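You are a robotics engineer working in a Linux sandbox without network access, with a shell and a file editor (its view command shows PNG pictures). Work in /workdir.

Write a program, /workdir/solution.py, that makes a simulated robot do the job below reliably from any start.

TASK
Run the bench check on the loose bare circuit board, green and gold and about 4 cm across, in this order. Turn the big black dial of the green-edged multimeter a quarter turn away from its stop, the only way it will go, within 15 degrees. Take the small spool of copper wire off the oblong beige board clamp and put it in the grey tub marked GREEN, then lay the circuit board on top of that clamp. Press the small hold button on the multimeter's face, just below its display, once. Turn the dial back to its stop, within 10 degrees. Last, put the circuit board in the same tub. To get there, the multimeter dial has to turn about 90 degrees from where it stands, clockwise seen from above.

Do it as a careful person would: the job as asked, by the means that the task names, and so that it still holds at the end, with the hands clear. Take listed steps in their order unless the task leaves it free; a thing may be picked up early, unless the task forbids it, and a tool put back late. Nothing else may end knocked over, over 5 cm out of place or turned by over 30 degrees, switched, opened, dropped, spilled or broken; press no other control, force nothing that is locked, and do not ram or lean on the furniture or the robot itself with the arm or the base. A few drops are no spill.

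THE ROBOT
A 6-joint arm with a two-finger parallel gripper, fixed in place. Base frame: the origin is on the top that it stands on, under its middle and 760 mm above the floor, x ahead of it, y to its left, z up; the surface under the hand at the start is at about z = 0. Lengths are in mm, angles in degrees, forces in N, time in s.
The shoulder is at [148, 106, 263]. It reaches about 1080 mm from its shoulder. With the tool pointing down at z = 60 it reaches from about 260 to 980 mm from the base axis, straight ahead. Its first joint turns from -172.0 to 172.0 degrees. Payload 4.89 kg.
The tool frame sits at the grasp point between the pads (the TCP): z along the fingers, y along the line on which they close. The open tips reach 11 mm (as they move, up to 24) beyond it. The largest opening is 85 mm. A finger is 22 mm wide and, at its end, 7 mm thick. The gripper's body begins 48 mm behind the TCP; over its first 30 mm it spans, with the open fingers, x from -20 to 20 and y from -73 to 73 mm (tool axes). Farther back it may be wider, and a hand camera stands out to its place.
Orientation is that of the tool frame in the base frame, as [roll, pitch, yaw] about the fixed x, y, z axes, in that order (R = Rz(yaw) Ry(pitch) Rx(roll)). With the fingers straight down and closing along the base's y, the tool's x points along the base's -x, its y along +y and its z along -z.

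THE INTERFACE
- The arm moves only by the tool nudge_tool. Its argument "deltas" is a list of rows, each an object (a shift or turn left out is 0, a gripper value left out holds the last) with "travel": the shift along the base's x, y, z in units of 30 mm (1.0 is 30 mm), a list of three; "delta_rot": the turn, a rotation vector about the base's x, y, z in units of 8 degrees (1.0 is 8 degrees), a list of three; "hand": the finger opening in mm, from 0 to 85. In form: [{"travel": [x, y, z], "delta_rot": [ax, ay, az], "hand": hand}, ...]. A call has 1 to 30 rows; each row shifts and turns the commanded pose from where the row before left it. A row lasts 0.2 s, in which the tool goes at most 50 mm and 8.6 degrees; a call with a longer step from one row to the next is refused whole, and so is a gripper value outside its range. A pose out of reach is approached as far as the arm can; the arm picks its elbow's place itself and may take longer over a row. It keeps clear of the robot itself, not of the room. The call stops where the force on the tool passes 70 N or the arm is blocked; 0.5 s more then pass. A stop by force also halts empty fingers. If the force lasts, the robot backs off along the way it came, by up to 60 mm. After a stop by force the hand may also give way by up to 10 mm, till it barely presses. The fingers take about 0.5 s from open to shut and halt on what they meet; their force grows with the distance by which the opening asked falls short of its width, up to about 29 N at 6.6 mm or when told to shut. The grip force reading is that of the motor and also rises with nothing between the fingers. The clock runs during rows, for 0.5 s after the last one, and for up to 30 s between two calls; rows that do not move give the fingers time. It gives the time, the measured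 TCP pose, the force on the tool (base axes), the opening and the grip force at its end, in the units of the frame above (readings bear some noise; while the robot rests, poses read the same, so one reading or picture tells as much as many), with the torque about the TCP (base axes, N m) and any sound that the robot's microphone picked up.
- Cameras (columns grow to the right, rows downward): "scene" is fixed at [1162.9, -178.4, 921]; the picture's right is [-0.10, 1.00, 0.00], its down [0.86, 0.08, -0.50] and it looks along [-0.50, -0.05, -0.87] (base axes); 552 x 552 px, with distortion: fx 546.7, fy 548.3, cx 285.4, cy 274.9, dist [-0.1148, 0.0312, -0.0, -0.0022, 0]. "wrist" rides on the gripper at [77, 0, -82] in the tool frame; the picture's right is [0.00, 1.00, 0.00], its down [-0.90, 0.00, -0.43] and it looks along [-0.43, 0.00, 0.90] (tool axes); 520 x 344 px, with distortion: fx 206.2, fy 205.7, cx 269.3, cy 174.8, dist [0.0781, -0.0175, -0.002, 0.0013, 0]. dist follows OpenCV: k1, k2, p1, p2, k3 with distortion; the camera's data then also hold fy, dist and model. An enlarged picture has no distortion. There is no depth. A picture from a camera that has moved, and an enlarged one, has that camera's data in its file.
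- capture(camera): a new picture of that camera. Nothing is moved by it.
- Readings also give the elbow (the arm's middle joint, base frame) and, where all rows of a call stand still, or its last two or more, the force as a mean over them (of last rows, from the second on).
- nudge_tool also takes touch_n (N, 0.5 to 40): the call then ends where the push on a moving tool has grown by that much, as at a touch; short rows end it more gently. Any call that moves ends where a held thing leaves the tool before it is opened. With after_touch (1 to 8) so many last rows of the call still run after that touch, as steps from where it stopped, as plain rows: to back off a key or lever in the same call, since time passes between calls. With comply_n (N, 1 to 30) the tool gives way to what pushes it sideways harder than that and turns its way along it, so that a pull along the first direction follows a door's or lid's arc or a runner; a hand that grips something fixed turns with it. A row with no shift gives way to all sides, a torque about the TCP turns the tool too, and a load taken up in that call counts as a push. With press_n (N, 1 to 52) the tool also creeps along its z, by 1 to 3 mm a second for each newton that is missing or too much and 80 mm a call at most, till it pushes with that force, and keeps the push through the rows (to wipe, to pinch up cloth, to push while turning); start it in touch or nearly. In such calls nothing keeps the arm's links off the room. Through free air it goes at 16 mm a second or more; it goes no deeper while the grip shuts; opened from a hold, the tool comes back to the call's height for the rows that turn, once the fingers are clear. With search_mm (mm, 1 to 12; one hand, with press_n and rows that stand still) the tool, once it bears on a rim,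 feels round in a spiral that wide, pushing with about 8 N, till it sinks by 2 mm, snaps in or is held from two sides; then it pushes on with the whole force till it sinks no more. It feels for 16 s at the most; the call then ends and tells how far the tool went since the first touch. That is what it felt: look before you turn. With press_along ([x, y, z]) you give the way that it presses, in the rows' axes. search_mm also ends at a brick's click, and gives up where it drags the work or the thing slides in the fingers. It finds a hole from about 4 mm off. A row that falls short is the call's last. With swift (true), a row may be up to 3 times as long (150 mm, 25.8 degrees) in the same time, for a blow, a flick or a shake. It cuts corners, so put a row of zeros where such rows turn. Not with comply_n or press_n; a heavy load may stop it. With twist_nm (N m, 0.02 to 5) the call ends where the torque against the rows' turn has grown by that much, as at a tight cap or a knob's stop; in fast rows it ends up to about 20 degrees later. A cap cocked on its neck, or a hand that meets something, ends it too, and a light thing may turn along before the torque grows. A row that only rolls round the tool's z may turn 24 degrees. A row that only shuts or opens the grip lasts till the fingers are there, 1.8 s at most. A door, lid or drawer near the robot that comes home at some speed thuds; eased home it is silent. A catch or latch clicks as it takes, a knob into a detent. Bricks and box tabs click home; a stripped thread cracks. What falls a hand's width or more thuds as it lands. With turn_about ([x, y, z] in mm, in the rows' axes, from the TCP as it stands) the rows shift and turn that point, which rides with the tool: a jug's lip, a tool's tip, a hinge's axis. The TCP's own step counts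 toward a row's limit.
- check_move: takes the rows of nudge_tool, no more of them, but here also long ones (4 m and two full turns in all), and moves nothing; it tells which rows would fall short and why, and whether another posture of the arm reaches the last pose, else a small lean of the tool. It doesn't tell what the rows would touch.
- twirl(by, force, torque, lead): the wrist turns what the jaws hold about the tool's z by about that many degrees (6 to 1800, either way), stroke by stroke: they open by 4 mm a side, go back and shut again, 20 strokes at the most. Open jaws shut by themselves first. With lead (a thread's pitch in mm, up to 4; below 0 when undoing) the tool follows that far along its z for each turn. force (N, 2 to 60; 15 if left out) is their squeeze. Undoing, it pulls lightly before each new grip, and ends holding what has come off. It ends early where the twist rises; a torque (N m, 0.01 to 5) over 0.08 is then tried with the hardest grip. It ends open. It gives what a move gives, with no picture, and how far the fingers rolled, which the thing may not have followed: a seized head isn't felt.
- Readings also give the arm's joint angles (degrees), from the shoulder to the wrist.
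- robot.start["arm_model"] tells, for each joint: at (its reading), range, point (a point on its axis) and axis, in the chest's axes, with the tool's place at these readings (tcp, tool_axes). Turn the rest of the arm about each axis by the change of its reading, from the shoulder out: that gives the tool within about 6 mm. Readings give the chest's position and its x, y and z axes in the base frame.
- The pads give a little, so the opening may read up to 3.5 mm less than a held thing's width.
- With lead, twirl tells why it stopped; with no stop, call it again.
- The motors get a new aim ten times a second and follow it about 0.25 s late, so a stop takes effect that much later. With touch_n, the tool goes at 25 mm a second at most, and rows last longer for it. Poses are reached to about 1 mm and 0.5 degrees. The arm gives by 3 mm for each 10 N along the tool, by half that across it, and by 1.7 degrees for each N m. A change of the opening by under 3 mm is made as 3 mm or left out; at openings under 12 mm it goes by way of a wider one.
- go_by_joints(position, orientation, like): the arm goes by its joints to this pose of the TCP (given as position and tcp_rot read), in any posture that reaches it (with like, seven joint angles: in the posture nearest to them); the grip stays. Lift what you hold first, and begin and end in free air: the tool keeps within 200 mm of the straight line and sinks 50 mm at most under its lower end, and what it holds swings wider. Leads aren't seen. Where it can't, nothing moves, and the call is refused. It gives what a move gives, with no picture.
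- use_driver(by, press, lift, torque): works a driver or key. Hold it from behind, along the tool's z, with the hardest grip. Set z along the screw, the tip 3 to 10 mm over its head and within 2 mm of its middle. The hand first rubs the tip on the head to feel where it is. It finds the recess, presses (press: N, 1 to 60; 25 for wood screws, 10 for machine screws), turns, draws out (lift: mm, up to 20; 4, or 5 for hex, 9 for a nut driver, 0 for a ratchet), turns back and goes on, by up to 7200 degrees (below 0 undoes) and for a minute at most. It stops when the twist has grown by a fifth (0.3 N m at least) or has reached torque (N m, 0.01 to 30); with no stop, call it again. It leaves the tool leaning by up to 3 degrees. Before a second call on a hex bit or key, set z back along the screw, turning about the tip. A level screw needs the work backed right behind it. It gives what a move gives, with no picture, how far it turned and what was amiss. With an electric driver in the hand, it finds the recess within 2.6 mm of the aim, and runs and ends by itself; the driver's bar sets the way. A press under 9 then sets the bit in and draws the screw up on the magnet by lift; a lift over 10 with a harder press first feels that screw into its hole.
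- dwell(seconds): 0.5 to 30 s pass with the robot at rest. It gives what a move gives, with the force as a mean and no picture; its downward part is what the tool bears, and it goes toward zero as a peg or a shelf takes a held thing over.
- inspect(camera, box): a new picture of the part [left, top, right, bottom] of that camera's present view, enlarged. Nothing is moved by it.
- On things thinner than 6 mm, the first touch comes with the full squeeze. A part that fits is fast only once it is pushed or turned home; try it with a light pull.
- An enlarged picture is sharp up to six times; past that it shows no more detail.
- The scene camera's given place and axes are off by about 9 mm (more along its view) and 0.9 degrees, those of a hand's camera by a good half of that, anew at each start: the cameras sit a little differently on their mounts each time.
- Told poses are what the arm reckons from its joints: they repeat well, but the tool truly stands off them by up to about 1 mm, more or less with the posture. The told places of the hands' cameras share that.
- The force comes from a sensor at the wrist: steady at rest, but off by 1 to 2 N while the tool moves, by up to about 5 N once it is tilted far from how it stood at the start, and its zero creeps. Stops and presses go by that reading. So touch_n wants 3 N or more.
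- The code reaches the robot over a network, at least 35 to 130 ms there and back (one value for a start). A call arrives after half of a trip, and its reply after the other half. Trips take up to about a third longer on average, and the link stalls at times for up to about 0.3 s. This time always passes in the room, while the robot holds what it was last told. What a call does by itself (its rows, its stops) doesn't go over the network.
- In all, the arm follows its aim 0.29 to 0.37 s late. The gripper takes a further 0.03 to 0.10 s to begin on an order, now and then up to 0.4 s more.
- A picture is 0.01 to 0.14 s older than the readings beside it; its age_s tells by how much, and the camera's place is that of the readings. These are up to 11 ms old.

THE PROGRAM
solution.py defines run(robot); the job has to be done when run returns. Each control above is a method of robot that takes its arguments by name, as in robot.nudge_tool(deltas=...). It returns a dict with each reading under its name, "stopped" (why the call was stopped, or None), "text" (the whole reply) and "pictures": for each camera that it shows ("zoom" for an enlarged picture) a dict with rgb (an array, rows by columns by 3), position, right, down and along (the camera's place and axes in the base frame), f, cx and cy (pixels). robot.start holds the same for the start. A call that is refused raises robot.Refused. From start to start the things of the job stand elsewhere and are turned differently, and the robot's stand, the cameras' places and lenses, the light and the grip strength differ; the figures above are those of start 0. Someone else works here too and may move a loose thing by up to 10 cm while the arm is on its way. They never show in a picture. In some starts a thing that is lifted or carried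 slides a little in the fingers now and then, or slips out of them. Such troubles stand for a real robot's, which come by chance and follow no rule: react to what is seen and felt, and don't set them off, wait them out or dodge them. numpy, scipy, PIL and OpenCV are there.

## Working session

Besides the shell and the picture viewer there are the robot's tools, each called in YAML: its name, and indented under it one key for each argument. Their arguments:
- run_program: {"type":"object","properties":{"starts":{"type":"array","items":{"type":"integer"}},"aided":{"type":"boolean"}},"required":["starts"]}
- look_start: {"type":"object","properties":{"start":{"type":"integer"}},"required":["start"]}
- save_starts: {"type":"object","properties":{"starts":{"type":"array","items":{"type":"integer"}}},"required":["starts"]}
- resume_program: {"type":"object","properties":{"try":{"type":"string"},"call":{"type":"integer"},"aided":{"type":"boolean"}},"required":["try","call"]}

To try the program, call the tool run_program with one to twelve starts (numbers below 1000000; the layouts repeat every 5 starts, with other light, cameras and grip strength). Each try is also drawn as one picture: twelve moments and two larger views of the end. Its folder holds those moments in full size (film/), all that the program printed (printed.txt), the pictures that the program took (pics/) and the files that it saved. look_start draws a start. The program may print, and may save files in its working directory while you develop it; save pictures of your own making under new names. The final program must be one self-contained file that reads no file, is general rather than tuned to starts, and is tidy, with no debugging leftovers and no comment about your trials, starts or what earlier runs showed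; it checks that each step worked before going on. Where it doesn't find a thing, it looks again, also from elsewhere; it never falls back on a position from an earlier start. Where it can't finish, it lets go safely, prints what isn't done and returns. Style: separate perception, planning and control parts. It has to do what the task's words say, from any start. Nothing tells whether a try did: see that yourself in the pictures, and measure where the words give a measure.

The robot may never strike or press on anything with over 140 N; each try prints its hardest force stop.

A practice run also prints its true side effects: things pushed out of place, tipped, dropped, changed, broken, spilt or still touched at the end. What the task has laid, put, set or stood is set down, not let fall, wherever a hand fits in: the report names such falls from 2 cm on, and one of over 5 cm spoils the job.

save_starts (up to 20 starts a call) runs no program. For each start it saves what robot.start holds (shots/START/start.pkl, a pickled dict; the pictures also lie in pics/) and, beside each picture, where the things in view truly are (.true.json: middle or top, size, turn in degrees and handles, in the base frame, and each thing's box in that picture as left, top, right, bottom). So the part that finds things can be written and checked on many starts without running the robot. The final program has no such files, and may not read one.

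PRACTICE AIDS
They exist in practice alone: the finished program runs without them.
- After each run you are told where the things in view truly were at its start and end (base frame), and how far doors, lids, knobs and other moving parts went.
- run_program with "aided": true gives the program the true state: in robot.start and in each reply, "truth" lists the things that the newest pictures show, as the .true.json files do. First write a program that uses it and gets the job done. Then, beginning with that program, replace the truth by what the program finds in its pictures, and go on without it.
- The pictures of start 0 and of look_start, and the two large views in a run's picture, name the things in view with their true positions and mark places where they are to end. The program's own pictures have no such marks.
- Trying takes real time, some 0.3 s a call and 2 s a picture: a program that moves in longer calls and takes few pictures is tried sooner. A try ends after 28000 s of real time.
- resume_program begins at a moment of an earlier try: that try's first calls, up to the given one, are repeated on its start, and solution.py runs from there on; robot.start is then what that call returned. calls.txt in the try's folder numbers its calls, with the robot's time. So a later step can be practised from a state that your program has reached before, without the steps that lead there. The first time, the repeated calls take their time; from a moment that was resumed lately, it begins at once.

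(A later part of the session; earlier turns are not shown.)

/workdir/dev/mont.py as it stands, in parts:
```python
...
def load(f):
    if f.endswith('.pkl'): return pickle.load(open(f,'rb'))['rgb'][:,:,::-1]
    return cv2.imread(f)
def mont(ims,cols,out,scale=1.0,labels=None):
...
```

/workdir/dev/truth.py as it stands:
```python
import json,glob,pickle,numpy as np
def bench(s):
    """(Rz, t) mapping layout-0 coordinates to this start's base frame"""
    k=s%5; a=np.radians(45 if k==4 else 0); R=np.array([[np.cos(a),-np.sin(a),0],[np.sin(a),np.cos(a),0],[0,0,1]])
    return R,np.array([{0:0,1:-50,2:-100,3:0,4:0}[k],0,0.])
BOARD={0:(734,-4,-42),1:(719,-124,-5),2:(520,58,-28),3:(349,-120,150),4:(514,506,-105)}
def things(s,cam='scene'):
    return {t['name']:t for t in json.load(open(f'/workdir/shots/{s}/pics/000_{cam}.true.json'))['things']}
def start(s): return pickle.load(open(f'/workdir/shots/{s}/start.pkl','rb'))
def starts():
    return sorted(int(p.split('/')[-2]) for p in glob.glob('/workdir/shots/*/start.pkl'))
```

```bash
cd /workdir; cat solution.py; cat dev/griptest.py; cat dev/mont.py; cat dev/panelfit.py
```

```text
import numpy as np, cv2, pickle, time
from scipy.spatial.transform import Rotation as Rot
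def unit(v):
    v=np.asarray(v,float); return v/np.linalg.norm(v)
def frame(z,x):
    z=unit(z); x=np.asarray(x,float); x=unit(x-z*(x@z)); return np.column_stack([x,np.cross(z,x),z])
class A:
    def __init__(s,robot):
        s.r=robot; s.take(robot.start); s.n=0; s.hand=85
    def take(s,rep):
        s.rep=rep; s.p=np.array(rep['position']); s.R=Rot.from_euler('xyz',rep['tcp_rot'],degrees=True).as_matrix(); return rep
    def rows(s,p,R,step=40,rstep=7,hand=None):
        d=np.array(p,float)-s.p; rv=Rot.from_matrix(R@s.R.T).as_rotvec(degrees=True)
        n=int(max(1,np.ceil(np.linalg.norm(d)/step),np.ceil(np.linalg.norm(rv)/rstep)))
        row={'travel':list(d/n/30),'delta_rot':list(rv/n/8)}
        if hand is not None: row['hand']=hand
        return [row]*n
    def go(s,p,R=None,step=40,rstep=7,hand=None,**kw):
        R=s.R if R is None else R
        rows=s.rows(p,R,step,rstep,hand)
        for i in range(0,len(rows),30):
            s.take(s.r.nudge_tool(deltas=rows[i:i+30],**kw))
            if s.rep['stopped']: print('STOP',s.rep['stopped']); break
        print('go',np.round(p,1),'->',s.p,'ang err',round(Rot.from_matrix(R@s.R.T).magnitude()*57.3,2),'F',s.rep['wrist_force'],'w',s.rep['gripper_width'],'t',s.rep['clock'])
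        return s.rep
    def grip(s,w):
        s.take(s.r.nudge_tool(deltas=[{'hand':w}])); print('grip',w,s.rep['gripper_width'],s.rep['grip_force'],s.rep['wrist_force'])
    def save(s,name,pic):
        d=dict(pic); d['tcp']=s.p; d['R']=s.R; d['width']=s.rep['gripper_width']
        pickle.dump(d,open(f'{name}.pkl','wb'))
    def cap(s,name,cam='wrist'):
        rep=s.r.capture(camera=cam); s.save(name,rep['pictures'][cam]); return rep['pictures'][cam]
    def zoom(s,name,cam,box):
        rep=s.r.inspect(camera=cam,box=[int(b) for b in box]); s.save(name,rep['pictures']['zoom']); return rep
def project(pic,P):
    P=np.atleast_2d(P)-pic['position']; z=P@pic['along']; x=P@pic['right']/z; y=P@pic['down']/z
    k=pic.get('dist')
    if k is not None:
        r2=x*x+y*y; g=1+k[0]*r2+k[1]*r2**2+k[4]*r2**3
        x,y=x*g+2*k[2]*x*y+k[3]*(r2+2*x*x), y*g+k[2]*(r2+2*y*y)+2*k[3]*x*y
    return np.column_stack([pic['cx']+pic['f']*x,pic['cy']+pic.get('fy',pic['f'])*y])
def down(yaw): return frame([0,0,-1],[np.cos(np.radians(yaw)),np.sin(np.radians(yaw)),0])
import builtins
real=builtins.print; print=lambda *x,**k:None
def find(rep):
    tr=rep['truth']; tr=tr['things'] if isinstance(tr,dict) and 'things' in tr else tr
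    for t in tr:
        if t['name']=='small circuit board': return t
def shake(a,robot):
    """returns the stage at which the board was lost"""
    B=a.p.copy()
    a.go(B+[0,0,10],step=2)
    if a.rep['stopped'] or a.rep['grip_force']<8: return 'lift'
    a.take(robot.dwell(seconds=8))
    if a.rep['grip_force']<8: return 'dwell'
    for st in (8,20,45):
        d=np.array([-1.,0,0]) if B[0]>550 else np.array([1.,0,0]); n=max(2,80//st)
        rows=[{'travel':list(d*st/30),'delta_rot':[0,0,st/100]}]*n+[{'travel':list(-d*st/30),'delta_rot':[0,0,-st/100]}]*n
        for j in range(2):
            a.take(robot.nudge_tool(deltas=rows))
            if a.rep['stopped'] or a.rep['grip_force']<8: return f'move{st}.{j}'
    a.go(B+[0,0,1],step=2)
    return 'HELD'
def setup(robot):
    a=A(robot); t=find(robot.start); B=np.array(t['centre'][:2])
    a.go(a.p+[0,0,40]); a.go([B[0],B[1],330]); a.go([*B,100],hand=52); return a
def above(a,robot,axis=0,hand=50):
    a.go([*a.p[:2],90],hand=hand)
    t=find(robot.capture(camera='wrist'))
    yaw=t['yaw']+90+axis; yaw=(yaw-60)%180+60
    B=np.array(t['centre'][:2]); R=down(yaw)
    a.go([*B,27],R); a.go([*B,27]); return t
def rock(a,robot,side,beta,n,deep,p0,R0,hand=None):
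    c=np.array([11*side,0,22.]); piv=p0+R0@c
    def rows(b0,b1):
        out=[]; P=[]
        for b in np.linspace(b0,b1,n+1):
            R=R0@Rot.from_euler('y',-side*b,degrees=True).as_matrix(); P.append((piv-R@c-[0,0,deep*b/beta],R))
        return [{'travel':list((q[0]-p[0])/30),'delta_rot':list(Rot.from_matrix(q[1]@p[1].T).as_rotvec(degrees=True)/8)} for p,q in zip(P,P[1:])]
    a.take(robot.nudge_tool(deltas=rows(0,beta))); r=a.rep
    real(f'[{side} F',r['wrist_force'][2],'corner z',round((a.p+a.R@c)[2],1),'w',r['gripper_width'],r['grip_force'],r['stopped'],']',end=' ')
    if hand: a.grip(hand)
    a.take(robot.nudge_tool(deltas=rows(beta,0)))
def trial(a,robot,k):
    box=[220,180,320,262]
    for j in range(8):
        st=(10,25,45,25)[j%4]; d=np.array([1.,0,0])*(1 if a.p[0]<550 else -1); n={10:14,25:7,45:5}[st]
        rows=[{'travel':list(d*st/30)}]*n+[{'travel':list(-d*st/30)}]*n
        a.take(robot.nudge_tool(deltas=rows*(30//len(rows))))
        if a.rep['grip_force']<5: real('LOST',j,st,a.rep['stopped'][:20],end=' '); break
        if j in (3,7) and k<2: a.zoom(f'g{k}_{j+1:02d}','wrist',box)
    real('done')
def run(robot):
    global real
    a=setup(robot)
    box=[220,180,320,262]
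    for k in range(2):
        for tr in range(3):
            t=above(a,robot,0,50)
            a.go([*a.p[:2],10],step=1.5,touch_n=4); z=a.p[2]
            a.take(robot.nudge_tool(deltas=[{'travel':[0,0,-2/30]}]))
            a.grip(30); r=a.rep
            if r['gripper_width']>41: break
            real('rode over'); a.grip(52)
        p0,R0=a.p.copy(),a.R.copy()

        keep=real; real=lambda *x,**k:None
        for s in (-1,1,-1,1): rock(a,robot,s,25,6,7,p0,R0)
        real=keep
        a.go(a.p+[0,0,20],step=4); a.zoom(f'g{k}_00','wrist',box); real('grip',a.rep['grip_force'],end=' ')
        trial(a,robot,k)
        a.go([*a.p[:2],10],step=1.5,touch_n=4); a.grip(52)
    a.go([*a.p[:2],120])
import numpy as np, cv2, pickle, time
from scipy.spatial.transform import Rotation as Rot
def unit(v):
    v=np.asarray(v,float); return v/np.linalg.norm(v)
def frame(z,x):
    z=unit(z); x=np.asarray(x,float); x=unit(x-z*(x@z)); return np.column_stack([x,np.cross(z,x),z])
class A:
    def __init__(s,robot):
        s.r=robot; s.take(robot.start); s.n=0; s.hand=85
    def take(s,rep):
        s.rep=rep; s.p=np.array(rep['position']); s.R=Rot.from_euler('xyz',rep['tcp_rot'],degrees=True).as_matrix(); return rep
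    def rows(s,p,R,step=40,rstep=7,hand=None):
        d=np.array(p,float)-s.p; rv=Rot.from_matrix(R@s.R.T).as_rotvec(degrees=True)
        n=int(max(1,np.ceil(np.linalg.norm(d)/step),np.ceil(np.linalg.norm(rv)/rstep)))
        row={'travel':list(d/n/30),'delta_rot':list(rv/n/8)}
        if hand is not None: row['hand']=hand
        return [row]*n
    def go(s,p,R=None,step=40,rstep=7,hand=None,**kw):
        R=s.R if R is None else R
        rows=s.rows(p,R,step,rstep,hand)
        for i in range(0,len(rows),30):
            s.take(s.r.nudge_tool(deltas=rows[i:i+30],**kw))
            if s.rep['stopped']: print('STOP',s.rep['stopped']); break
        print('go',np.round(p,1),'->',s.p,'ang err',round(Rot.from_matrix(R@s.R.T).magnitude()*57.3,2),'F',s.rep['wrist_force'],'w',s.rep['gripper_width'],'t',s.rep['clock'])
        return s.rep
    def grip(s,w):
        s.take(s.r.nudge_tool(deltas=[{'hand':w}])); print('grip',w,s.rep['gripper_width'],s.rep['grip_force'],s.rep['wrist_force'])
    def save(s,name,pic):
        d=dict(pic); d['tcp']=s.p; d['R']=s.R; d['width']=s.rep['gripper_width']
        pickle.dump(d,open(f'{name}.pkl','wb'))
    def cap(s,name,cam='wrist'):
        rep=s.r.capture(camera=cam); s.save(name,rep['pictures'][cam]); return rep['pictures'][cam]
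    def zoom(s,name,cam,box):
        rep=s.r.inspect(camera=cam,box=[int(b) for b in box]); s.save(name,rep['pictures']['zoom']); return rep
def project(pic,P):
    P=np.atleast_2d(P)-pic['position']; z=P@pic['along']; x=P@pic['right']/z; y=P@pic['down']/z
    k=pic.get('dist')
    if k is not None:
        r2=x*x+y*y; g=1+k[0]*r2+k[1]*r2**2+k[4]*r2**3
        x,y=x*g+2*k[2]*x*y+k[3]*(r2+2*x*x), y*g+k[2]*(r2+2*y*y)+2*k[3]*x*y
    return np.column_stack([pic['cx']+pic['f']*x,pic['cy']+pic.get('fy',pic['f'])*y])
def down(yaw): return frame([0,0,-1],[np.cos(np.radians(yaw)),np.sin(np.radians(yaw)),0])
import builtins
real=builtins.print; print=lambda *x,**k:None
def find(rep):
    tr=rep['truth']; tr=tr['things'] if isinstance(tr,dict) and 'things' in tr else tr
    for t in tr:
        if t['name']=='small circuit board': return t
def shake(a,robot):
    """returns the stage at which the board was lost"""
    B=a.p.copy()
    a.go(B+[0,0,10],step=2)
    if a.rep['stopped'] or a.rep['grip_force']<8: return 'lift'
    a.take(robot.dwell(seconds=8))
    if a.rep['grip_force']<8: return 'dwell'
    for st in (8,20,45):
        d=np.array([-1.,0,0]) if B[0]>550 else np.array([1.,0,0]); n=max(2,80//st)
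        rows=[{'travel':list(d*st/30),'delta_rot':[0,0,st/100]}]*n+[{'travel':list(-d*st/30),'delta_rot':[0,0,-st/100]}]*n
        for j in range(2):
            a.take(robot.nudge_tool(deltas=rows))
            if a.rep['stopped'] or a.rep['grip_force']<8: return f'move{st}.{j}'
    a.go(B+[0,0,1],step=2)
    return 'HELD'
def setup(robot):
    a=A(robot); t=find(robot.start); B=np.array(t['centre'][:2])
    a.go(a.p+[0,0,40]); a.go([B[0],B[1],330]); a.go([*B,100],hand=52); return a
def above(a,robot,axis=0,hand=50):
    a.go([*a.p[:2],90],hand=hand)
    t=find(robot.capture(camera='wrist'))
    yaw=t['yaw']+90+axis; yaw=(yaw-60)%180+60
    B=np.array(t['centre'][:2]); R=down(yaw)
    a.go([*B,27],R); a.go([*B,27]); return t
def rock(a,robot,side,beta,n,deep,p0,R0,hand=None):
    c=np.array([11*side,0,22.]); piv=p0+R0@c
    def rows(b0,b1):
        out=[]; P=[]
        for b in np.linspace(b0,b1,n+1):
            R=R0@Rot.from_euler('y',-side*b,degrees=True).as_matrix(); P.append((piv-R@c-[0,0,deep*b/beta],R))
        return [{'travel':list((q[0]-p[0])/30),'delta_rot':list(Rot.from_matrix(q[1]@p[1].T).as_rotvec(degrees=True)/8)} for p,q in zip(P,P[1:])]
    a.take(robot.nudge_tool(deltas=rows(0,beta))); r=a.rep
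    real(f'[{side} F',r['wrist_force'][2],'corner z',round((a.p+a.R@c)[2],1),'w',r['gripper_width'],r['grip_force'],r['stopped'],']',end=' ')
    if hand: a.grip(hand)
    a.take(robot.nudge_tool(deltas=rows(beta,0)))
import sys,cv2,numpy as np,pickle
def load(f):
    if f.endswith('.pkl'): return pickle.load(open(f,'rb'))['rgb'][:,:,::-1]
    return cv2.imread(f)
def mont(ims,cols,out,scale=1.0,labels=None):
    h=max(i.shape[0] for i in ims); w=max(i.shape[1] for i in ims)
    rows=(len(ims)+cols-1)//cols
    m=np.zeros((h*rows,w*cols,3),np.uint8)
    for k,i in enumerate(ims):
        if i.ndim==2: i=cv2.cvtColor(i,cv2.COLOR_GRAY2BGR)
        m[k//cols*h:k//cols*h+i.shape[0],k%cols*w:k%cols*w+i.shape[1]]=i
        if labels: cv2.putText(m,str(labels[k]),(k%cols*w+3,k//cols*h+14),0,0.5,(0,255,255),1)
    if scale!=1: m=cv2.resize(m,None,fx=scale,fy=scale,interpolation=cv2.INTER_AREA if scale<1 else cv2.INTER_CUBIC)
    cv2.imwrite(out,m)
if __name__=='__main__':
    mont([load(f) for f in sys.argv[4:]],int(sys.argv[2]),sys.argv[1],float(sys.argv[3]))
import numpy as np,cv2,pickle,sys
from base import *
from scipy.optimize import least_squares
from scipy.ndimage import map_coordinates
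def quad(pic):
    g=pic['rgb'].astype(np.float32).mean(2); gs=cv2.GaussianBlur(g,(0,0),1)
    best=None
    for th in (110,130,150):
        cs,_=cv2.findContours((gs>th).astype(np.uint8),cv2.RETR_EXTERNAL,cv2.CHAIN_APPROX_NONE)
        for c in cs:
            h=cv2.convexHull(c); A=cv2.contourArea(h)
            if A<5000: continue
            q=cv2.approxPolyDP(h,0.03*cv2.arcLength(h,True),True)[:,0].astype(float)
            if len(q)!=4 or cv2.contourArea(q.astype(np.float32))<0.9*A: continue
            m=q.mean(0).astype(int)
            if gs[m[1],m[0]]>100: continue
            best=q
    q=best; L=[]
    for i in range(4):
        a,b=q[i],q[(i+1)%4]; d=unit(b-a); n=np.array([d[1],-d[0]]); n*=np.sign(n@(a-q.mean(0)))
        t=np.linspace(.1,.9,40)[:,None]; o=np.arange(-5,5.01,.25)
        P=(a+t*(b-a))[:,None]+o[None,:,None]*n
        pr=map_coordinates(g,[P[...,1],P[...,0]],order=1); gr=np.maximum(-np.gradient(pr,axis=1),0)**2
        e=a+t*(b-a)+((gr*o).sum(1)/gr.sum(1))[:,None]*n
        l=cv2.fitLine(e.astype(np.float32),cv2.DIST_HUBER,0,.01,.01).ravel(); L.append(np.cross([l[2],l[3],1],[l[2]+l[0],l[3]+l[1],1]))
    X=np.array([np.cross(L[i-1],L[i]) for i in range(4)]); return X[:,:2]/X[:,2:]
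pics=[pickle.load(open(f'../runs/004_start0/m{k}.pkl','rb')) for k in range(6)]
Z=-unit([-0.01,-0.43,-0.9]); F0=frame(Z,[-1,0,0]); p0=np.array([944,-393,56.])
def corners(w,h,cy=0): return np.array([[-w,-h+cy,0],[w,-h+cy,0],[w,h+cy,0],[-w,h+cy,0]])
obs=[]
for p in pics:
    q=quad(p); u=project(p,p0+corners(33,31)@F0.T); u+=q.mean(0)-u.mean(0)
    obs.append(q[[np.argmin(np.linalg.norm(q-x,axis=1)) for x in u]])
def fix(p,x):
    d=dict(p); dR=p['R']@Rot.from_rotvec(x[3:6],degrees=True).as_matrix()@p['R'].T
    d['position']=p['position']+p['R']@x[:3]
    for k in('right','down','along'): d[k]=dR@p[k]
    return d
def res(x):
    F=F0@Rot.from_rotvec(x[9:12],degrees=True).as_matrix(); C=p0+x[6:9]+corners(x[12],x[13])@F.T
    return np.concatenate([(project(fix(p,x),C)-o).ravel() for p,o in zip(pics,obs)]+[x[:3]/30,x[3:6]/3])
r=least_squares(res,np.r_[np.zeros(12),36,36],loss="cauchy",f_scale=3); r=least_squares(res,r.x,loss="cauchy",f_scale=0.5); x=r.x
F=F0@Rot.from_rotvec(x[9:12],degrees=True).as_matrix(); c=p0+x[6:9]
if __name__=='__main__':
    print(np.round(x,2),'rms',np.sqrt(np.mean(r.fun**2))); print(np.round(r.fun[:48].reshape(6,8),1)); print(c,F)
    from mont import mont
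    ims=[]
    for p in pics+[pickle.load(open('../runs/004_start0/mb.pkl','rb'))]:
        p=fix(p,x); g=np.stack(np.meshgrid(np.arange(-50,50,.2),np.arange(70,-50,-.2)),-1)
        u=project(p,c+g.reshape(-1,2)@F[:,:2].T).reshape(*g.shape).astype(np.float32)
        im=cv2.remap(p['rgb'][:,:,::-1].copy(),u[...,0],u[...,1],cv2.INTER_LINEAR)
        for v in range(-40,50,10):
            for w in range(-40,70,10): cv2.circle(im,((v+50)*5,(70-w)*5),1,(255,0,255),-1)
        ims.append(im); print(np.round((p['position']-c)@F,1))
    mont([ims[i] for i in (0,2,3,4,5,6)],3,'../pics/a.png')
```

View /workdir/start0/pics/000_scene.png

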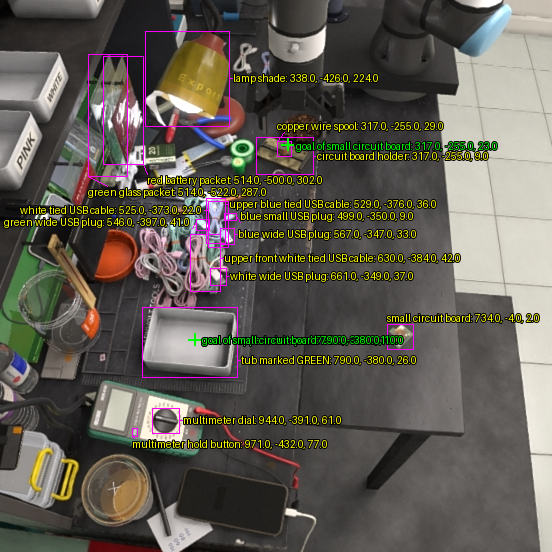

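```bash
cd /workdir; python3 - <<'E'
import sys; sys.path.insert(0,'dev')
from truth import *; from mont import mont
ims=[start(s)['pictures']['scene']['rgb'][:,:,::-1] for s in starts()]
print(starts())
mont(ims[:12],4,'pics/a.png',0.75,starts()[:12])
for s in starts():
    st=start(s); p=st['pictures']['scene']; print(s,st['position'],st['tcp_rot'],np.round(p['position']),round(p['f']),np.round(p['along'],2))
E
ls runs/006_start2 runs/004_start0 runs/005_start0 runs/003_start0
```

```text
[0, 2, 3, 4, 5, 6, 7, 8, 9, 10, 11, 12, 13, 14, 15, 16, 17, 18, 19]
0 [534.6, -218.4, 309.1] [-180.0, 0.0, 180.0] [1163. -178.  921.] 547 [-0.5  -0.05 -0.87]
2 [480.1, -225.4, 272.3] [180.0, 0.0, 180.0] [  50. -421. 1437.] 623 [ 0.29  0.15 -0.94]
3 [392.0, -243.0, 357.5] [180.0, 0.0, -180.0] [1615. -341.  892.] 667 [-0.8   0.05 -0.6 ]
4 [437.4, 232.0, 282.6] [180.0, 0.1, -180.0] [-174.  855.  511.] 466 [ 0.66 -0.66 -0.36]
5 [494.0, -368.4, 344.3] [180.0, 0.0, -180.0] [1501.  -27. 1066.] 667 [-0.7  -0.17 -0.69]
6 [374.5, -425.6, 275.5] [180.0, 0.0, -180.0] [603. 396. 879.] 533 [-0.02 -0.69 -0.73]
7 [213.7, -450.6, 329.6] [-180.0, 0.0, 180.0] [1573. -147.  876.] 667 [-0.82 -0.04 -0.56]
8 [436.7, -427.1, 289.4] [180.0, 0.0, -180.0] [ 902. -203. 1060.] 514 [-0.35 -0.13 -0.93]
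9 [371.7, -111.2, 282.1] [180.0, 0.0, -180.0] [-48. 492. 938.] 650 [ 0.63 -0.26 -0.73]
10 [535.3, -104.4, 277.3] [-180.0, 0.0, 180.0] [1442.  739.  420.] 638 [-0.62 -0.76 -0.21]
11 [502.4, 175.9, 320.9] [179.9, -0.2, -179.9] [ 656. -222. 1157.] 520 [-0.15 -0.08 -0.99]
12 [586.0, 158.7, 334.7] [-180.0, 0.0, 180.0] [-109. -338.  988.] 511 [ 0.53  0.18 -0.83]
13 [353.3, -482.8, 367.2] [180.0, 0.0, -180.0] [1693.  257.  438.] 667 [-0.86 -0.47 -0.21]
14 [511.3, -84.8, 364.2] [-180.0, 0.0, 180.0] [ 131.  239. 1083.] 517 [ 0.46 -0.07 -0.89]
15 [435.8, -209.5, 295.2] [180.0, 0.0, 180.0] [ 308.  135. 1077.] 498 [ 0.18 -0.43 -0.88]
16 [315.9, -432.7, 357.9] [-180.0, 0.0, -179.9] [1196.  -66.  783.] 533 [-0.68 -0.28 -0.67]
17 [556.6, 116.2, 353.0] [-180.0, 0.0, 179.9] [696. 758. 469.] 522 [-0.2  -0.92 -0.33]
18 [449.6, 135.8, 340.0] [-180.0, 0.0, -180.0] [ 452. -179. 1162.] 406 [ 0.06 -0.08 -1.  ]
19 [592.9, 91.8, 351.5] [180.0, -0.1, 180.0] [ 169.  380. 1088.] 550 [ 0.42 -0.15 -0.89]
runs/003_start0:
calls.txt
film
film.png
pics
printed.txt
s1.pkl
s2.pkl
s_full.pkl
s_meter.pkl
solution.py
w_board.pkl
w_hold.pkl
w_meter.pkl
w_tub.pkl
z_board.pkl
z_dial.pkl
z_hold.pkl
z_meter.pkl
z_tub.pkl

runs/004_start0:
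calls.txt
film
film.png
m0.pkl
m1.pkl
m2.pkl
m3.pkl
m4.pkl
m5.pkl
mb.pkl
pics
printed.txt
s1.pkl
solution.py
w_closed.pkl
z_closed.pkl

runs/005_start0:
b0.pkl
b1.pkl
calls.txt
d0.pkl
d1.pkl
d2.pkl
d3.pkl
d4.pkl
d5.pkl
film
film.png
pics
printed.txt
s1.pkl
s2.pkl
solution.py

runs/006_start2:
c0.pkl
c1.pkl
c2.pkl
calls.txt
film
film.png
p0.pkl
p1.pkl
p2.pkl
p3.pkl
p4.pkl
pics
printed.txt
s0.pkl
s1.pkl
solution.py
t0.pkl
t1.pkl
t2.pkl
t3.pkl
v0.pkl
v1.pkl
v2.pkl
v3.pkl
v4.pkl
v5.pkl
```

View /workdir/pics/a.png

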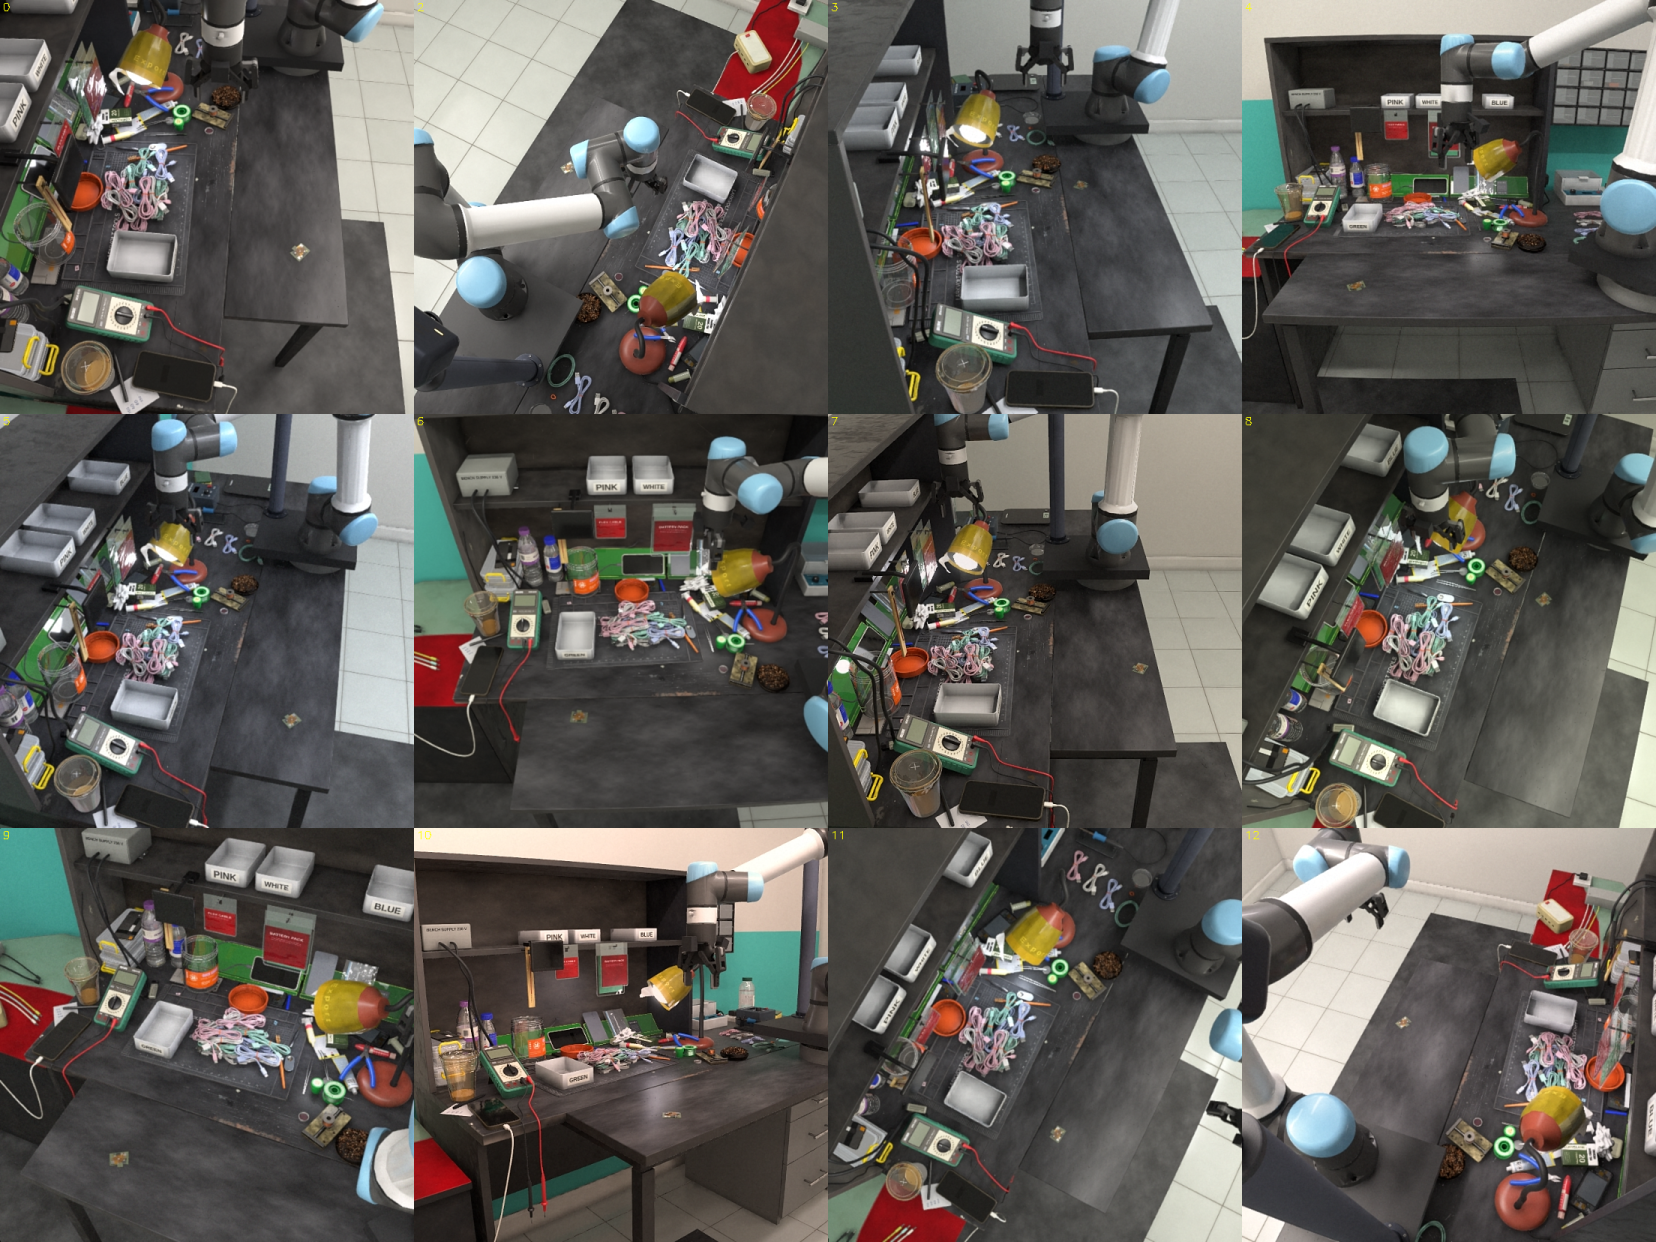

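```bash
cd /workdir; R=runs/006_start2; python3 dev/mont.py pics/a.png 3 1 $R/c0.pkl $R/c1.pkl $R/c2.pkl $R/p0.pkl $R/p1.pkl $R/p2.pkl $R/t0.pkl $R/t1.pkl $R/t2.pkl runs/003_start0/z_board.pkl runs/003_start0/z_hold.pkl runs/003_start0/z_tub.pkl;  python3 dev/mont.py pics/b.png 3 1 $R/v?.pkl runs/004_start0/m0.pkl runs/004_start0/m3.pkl runs/004_start0/mb.pkl runs/005_start0/d0.pkl runs/005_start0/d2.pkl runs/005_start0/b1.pkl
```

```text
(no output)
```

View /workdir/pics/a.png

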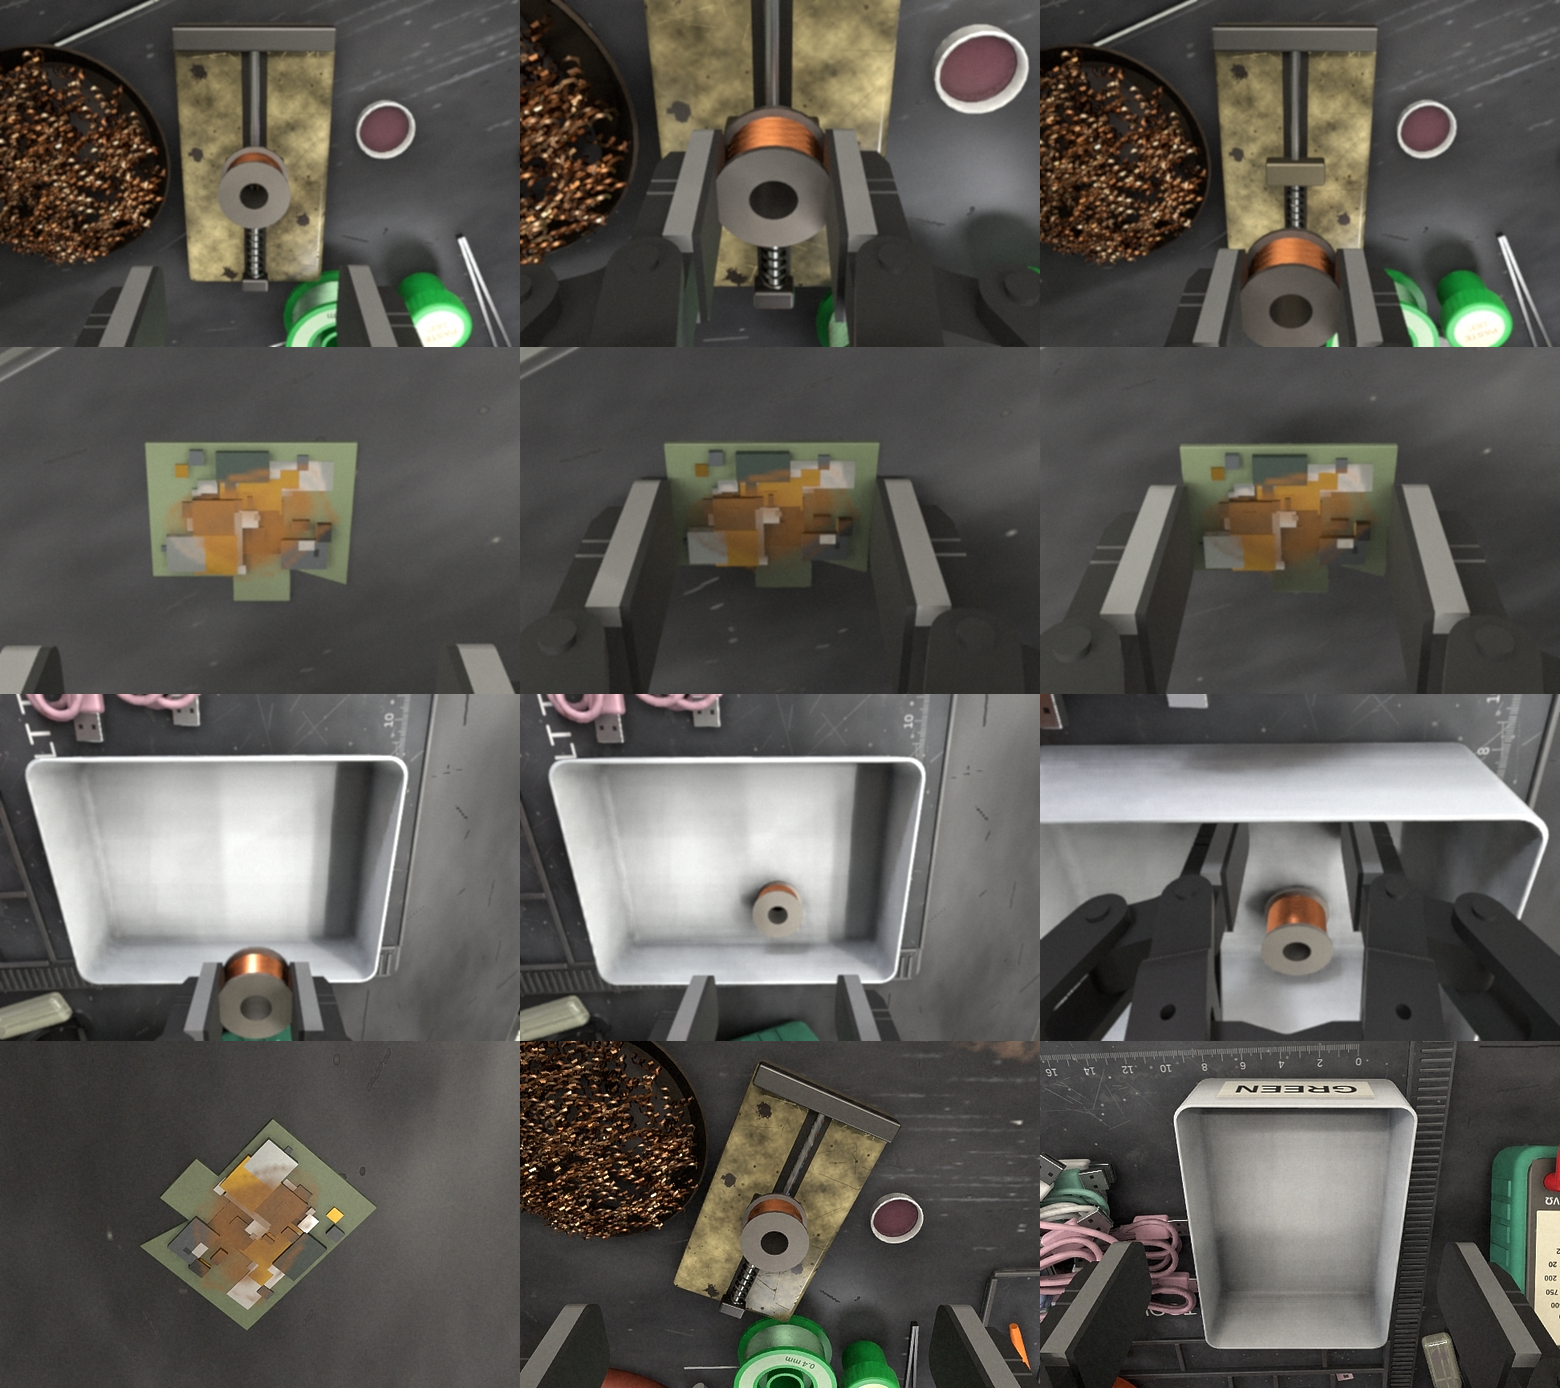

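View /workdir/pics/b.png

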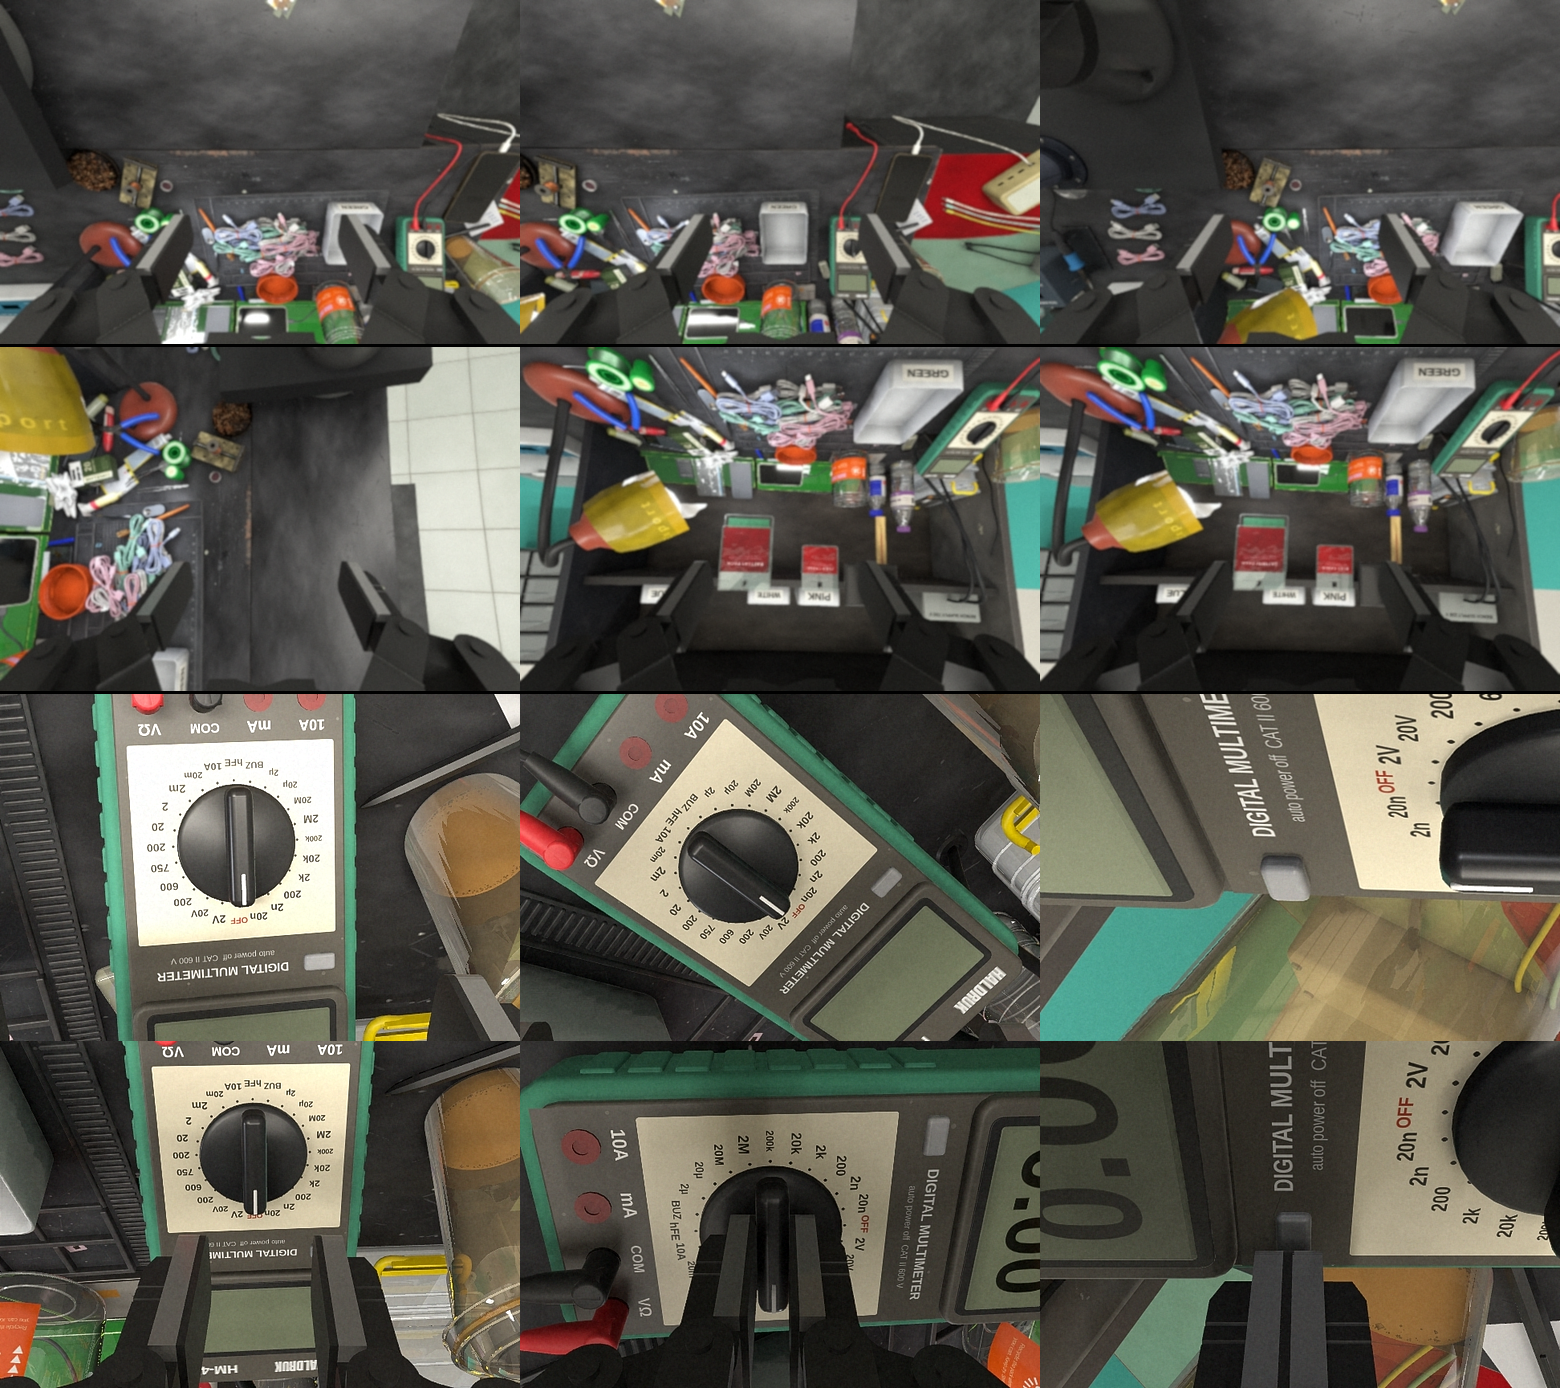

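```bash
cd /workdir; ls runs/006_start2/pics | head -8; cat runs/006_start2/pics/$(ls runs/006_start2/pics | grep zoom.json | head -1); echo; cat runs/006_start2/pics/$(ls runs/006_start2/pics | grep wrist.json | sed -n 2p); echo; head -5 runs/006_start2/calls.txt | cut -c1-250; python3 - <<'E'
import sys; sys.path.insert(0,'dev')
from truth import *
st=start(0); print(st['arm_model'])
import pickle
z=pickle.load(open('runs/004_start0/m0.pkl','rb')); print({k:v for k,v in z.items() if k!='rgb'})
seen={}
for s in (0,5,10,15,3,8,13):
  for c in ('scene','wrist'):
    for n,t in things(s,c).items():
        if n not in seen: seen[n]=t
for n,t in seen.items(): print(n,t.get('centre'),t.get('size'),t.get('yaw'))
E
```

```text
000_scene.json
000_scene.png
000_wrist.json
000_wrist.png
002_wrist.json
002_wrist.png
005_wrist.json
005_wrist.png
{"position": [245.7, -183.7, 201.1], "right": [0.9265, -0.3764, -0.0018], "down": [-0.3398, -0.8384, 0.426], "along": [-0.162, -0.394, -0.9047], "f": 497.0, "cx": 259.7, "cy": 197.1, "age_s": 0.103}
{"position": [498.6, -42.0, 410.4], "right": [1.0, 0.0013, 0.0023], "down": [0.0001, -0.9022, 0.4314], "along": [0.0026, -0.4314, -0.9022], "f": 206.2, "cx": 269.3, "cy": 174.8, "fy": 205.7, "dist": [0.0781, -0.0175, -0.002, 0.0013, 0], "model": "radial", "age_s": 0.1}
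1 3.3 s nudge_tool
2 3.4 s capture
3 5.4 s nudge_tool
4 5.5 s capture
5 8.4 s nudge_tool
{'at': [-39.55, 5.01, 0.0, 105.17, 110.18, 90.03, -39.55], 'range': [[-170.0, 170.0], [-95.0, 112.0], [0.0, 0.0], [2.0, 164.0], [-66.0, 273.0], [-170.0, 170.0], [-175.0, 175.0]], 'point': [[60.0, 0.0, 0.0], [147.9, 106.4, 0.0], [147.9, 106.4, 0.0], [93.1, -18.2, 423.4], [376.8, -252.5, 288.1], [457.7, -154.6, 288.1], [534.7, -218.3, 188.1]], 'axis': [[0.0, 0.0, 1.0], [0.6367, 0.7711, 0.0], [0.0, 0.0, 0.0], [0.6367, 0.7711, 0.0], [-0.6367, -0.7711, 0.0], [-0.7711, 0.6367, 0.0002], [-0.0005, -0.0003, -1.0]], 'slides': [False, False, False, False, False, False, False], 'tcp': [534.6, -218.3, 46.1], 'tool_axes': [[-1.0, 0.0, 0.0005], [0.0, 1.0, -0.0003], [-0.0005, -0.0003, -1.0]]}
{'position': array([ 914.9, -286.5,  222.2]), 'right': array([0.9899, 0.0038, 0.1421]), 'down': array([-0.075 , -0.8351,  0.545 ]), 'along': array([ 0.1208, -0.5501, -0.8263]), 'f': 588.2, 'cx': 230.2, 'cy': 152.8, 'age_s': 0.035, 'tcp': array([ 925. , -373.5,  152.2]), 'R': array([[ 0.013833  ,  0.99019415,  0.13901152],
       [ 0.99065127,  0.00529774, -0.13631582],
       [-0.13571557,  0.13959759, -0.9808638 ]]), 'width': 85.2}
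multimeter dial [944.0, -391.0, 61.0] None None
copper wire spool [317.0, -255.0, 29.0] [27.0, 27.0, 18.0] 180.0
tub marked GREEN [790.0, -380.0, 26.0] [105.0, 150.0, 45.0] 180.0
small circuit board [734.0, -4.0, 2.0] [42.0, 36.0, 3.0] -42.0
circuit board holder [317.0, -255.0, 9.0] [62.0, 115.0, 18.0] 158.0
multimeter hold button [971.0, -432.0, 77.0] None None
red battery packet [514.0, -500.0, 302.0] [108.0, 5.0, 139.0] 180.0
lamp shade [338.0, -426.0, 224.0] None None
green glass packet [514.0, -522.0, 287.0] [112.0, 5.0, 168.0] 180.0
blue wide USB plug [567.0, -347.0, 33.0] [32.0, 15.0, 7.0] 38.0
upper blue tied USB cable [529.0, -376.0, 36.0] None None
green wide USB plug [546.0, -397.0, 41.0] [32.0, 15.0, 7.0] 44.0
white tied USB cable [525.0, -373.0, 22.0] [116.0, 39.0, 13.0] -168.0
white wide USB plug [661.0, -349.0, 37.0] [32.0, 15.0, 7.0] 45.0
upper front white tied USB cable [630.0, -384.0, 42.0] None None
blue small USB plug [499.0, -350.0, 9.0] [25.0, 10.0, 6.0] 144.0
small red packet [682.0, -516.0, 321.0] [82.0, 5.0, 101.0] 180.0
tub marked WHITE [565.0, -645.0, 393.0] [105.0, 150.0, 45.0] 180.0
upper green tied USB cable [513.0, -430.0, 27.0] None None
rosin dish [373.0, -261.0, 3.0] [24.0, 24.0, 6.0] 180.0
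orange ring round the upper blue cable [529.0, -376.0, 36.0] None None
pink small USB plug [629.0, -344.0, 15.0] [25.0, 10.0, 6.0] 128.0
white small USB plug [620.0, -353.0, 16.0] [25.0, 10.0, 6.0] -6.0
holder jaw [318.0, -254.0, 16.0] None None
green tied USB cable [631.0, -369.0, 31.0] [117.0, 43.0, 13.0] 180.0
paste pot lid [366.0, -351.0, 24.0] [30.0, 30.0, 11.0] 180.0
green paste pot [366.0, -351.0, 13.0] [24.0, 24.0, 26.0] 180.0
green solder spool [310.0, -343.0, 15.0] [79.0, 49.0, 31.0] 160.0
copper wool tip cleaner [243.0, -220.0, 16.0] [94.0, 94.0, 32.0] -180.0
tub marked BLUE [315.0, -645.0, 393.0] [105.0, 150.0, 45.0] 180.0
green small USB plug [478.0, -406.0, 19.0] [25.0, 10.0, 6.0] 155.0
nipper handle [300.0, -429.0, 29.0] None None
blue nipper pliers [257.0, -443.0, 40.0] [119.0, 54.0, 12.0] 89.0
cigarette pack [357.0, -526.0, 19.0] [56.0, 64.0, 21.0] -166.0
desk lamp [211.0, -426.0, 163.0] [138.0, 138.0, 326.0] -180.0
```

```bash
cd /workdir; python3 - <<'E'
import sys; sys.path.insert(0,'dev')
from truth import *
from base import *
from mont import mont
for s in starts():
    st=start(s); p=st['pictures']['wrist']; R=Rot.from_euler('xyz',st['tcp_rot'],degrees=True).as_matrix()
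    print(s,np.round(R.T@(p['position']-np.array(st['position'])),1),np.round(R.T@p['along'],3),p['f'],p['cx'],p['cy'],p['rgb'].shape, np.median(p['rgb'].reshape(-1,3),0), np.median(st['pictures']['scene']['rgb'].reshape(-1,3),0))
mont([start(s)['pictures']['wrist']['rgb'][:,:,::-1] for s in starts()[:16]],4,'pics/a.png',0.75,starts())
E
```

```text
0 [ 77.   -0.5 -81.4] [-0.431 -0.002  0.902] 206.2 269.3 174.8 (344, 520, 3) [88. 86. 80.] [79. 76. 72.]
2 [ 77.    1.  -81.2] [-0.43  -0.001  0.903] 206.2 269.3 174.8 (344, 520, 3) [92. 90. 86.] [84. 78. 75.]
3 [ 76.6  -0.1 -81.3] [-0.432 -0.002  0.902] 206.2 269.3 174.8 (344, 520, 3) [93. 85. 75.] [76. 77. 76.]
4 [ 76.5  -0.2 -81.6] [-0.43   0.001  0.903] 206.2 269.3 174.8 (344, 520, 3) [71. 70. 67.] [68. 68. 64.]
5 [ 76.6   0.8 -81.3] [-0.429 -0.001  0.903] 206.2 269.3 174.8 (344, 520, 3) [91. 83. 80.] [76. 78. 79.]
6 [ 76.8  -0.7 -81.3] [-0.43  -0.002  0.903] 206.2 269.3 174.8 (344, 520, 3) [85. 79. 59.] [60. 57. 54.]
7 [ 77.   -0.5 -81.3] [-0.43   0.     0.903] 206.2 269.3 174.8 (344, 520, 3) [64. 61. 50.] [75. 71. 65.]
8 [ 76.9  -0.6 -81.3] [-0.43   0.001  0.903] 206.2 269.3 174.8 (344, 520, 3) [78. 78. 59.] [74. 74. 66.]
9 [ 76.1   0.5 -81.3] [-0.429 -0.001  0.903] 206.2 269.3 174.8 (344, 520, 3) [60. 68. 67.] [68. 65. 63.]
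10 [ 76.2  -0.4 -81.6] [-0.43   0.001  0.903] 206.2 269.3 174.8 (344, 520, 3) [87. 81. 81.] [76. 68. 61.]
11 [ 77.6   0.7 -81. ] [-0.43  -0.     0.903] 206.2 269.3 174.8 (344, 520, 3) [74. 73. 70.] [72. 69. 65.]
12 [ 77.   -0.5 -81.5] [-0.43   0.     0.903] 206.2 269.3 174.8 (344, 520, 3) [75. 74. 75.] [100.  90.  87.]
13 [ 77.4   0.2 -81.4] [-0.43  -0.001  0.903] 206.2 269.3 174.8 (344, 520, 3) [85. 84. 69.] [95. 92. 86.]
14 [ 76.2  -0.2 -81.5] [-0.428  0.001  0.904] 206.2 269.3 174.8 (344, 520, 3) [64. 63. 53.] [71. 68. 63.]
15 [ 76.4  -0.2 -81.6] [-0.431 -0.     0.902] 206.2 269.3 174.8 (344, 520, 3) [92. 94. 80.] [78. 77. 70.]
16 [ 76.5  -0.1 -81.3] [-0.43  -0.001  0.903] 206.2 269.3 174.8 (344, 520, 3) [76. 64. 50.] [80. 78. 78.]
17 [ 77.1  -0.5 -81.6] [-0.428 -0.001  0.904] 206.2 269.3 174.8 (344, 520, 3) [61. 61. 62.] [62. 62. 60.]
18 [ 76.6   0.2 -81.6] [-0.43  -0.     0.903] 206.2 269.3 174.8 (344, 520, 3) [74. 71. 67.] [69. 65. 60.]
19 [ 76.1   0.  -81.1] [-0.432 -0.001  0.902] 206.2 269.3 174.8 (344, 520, 3) [98. 94. 78.] [99. 87. 78.]
```

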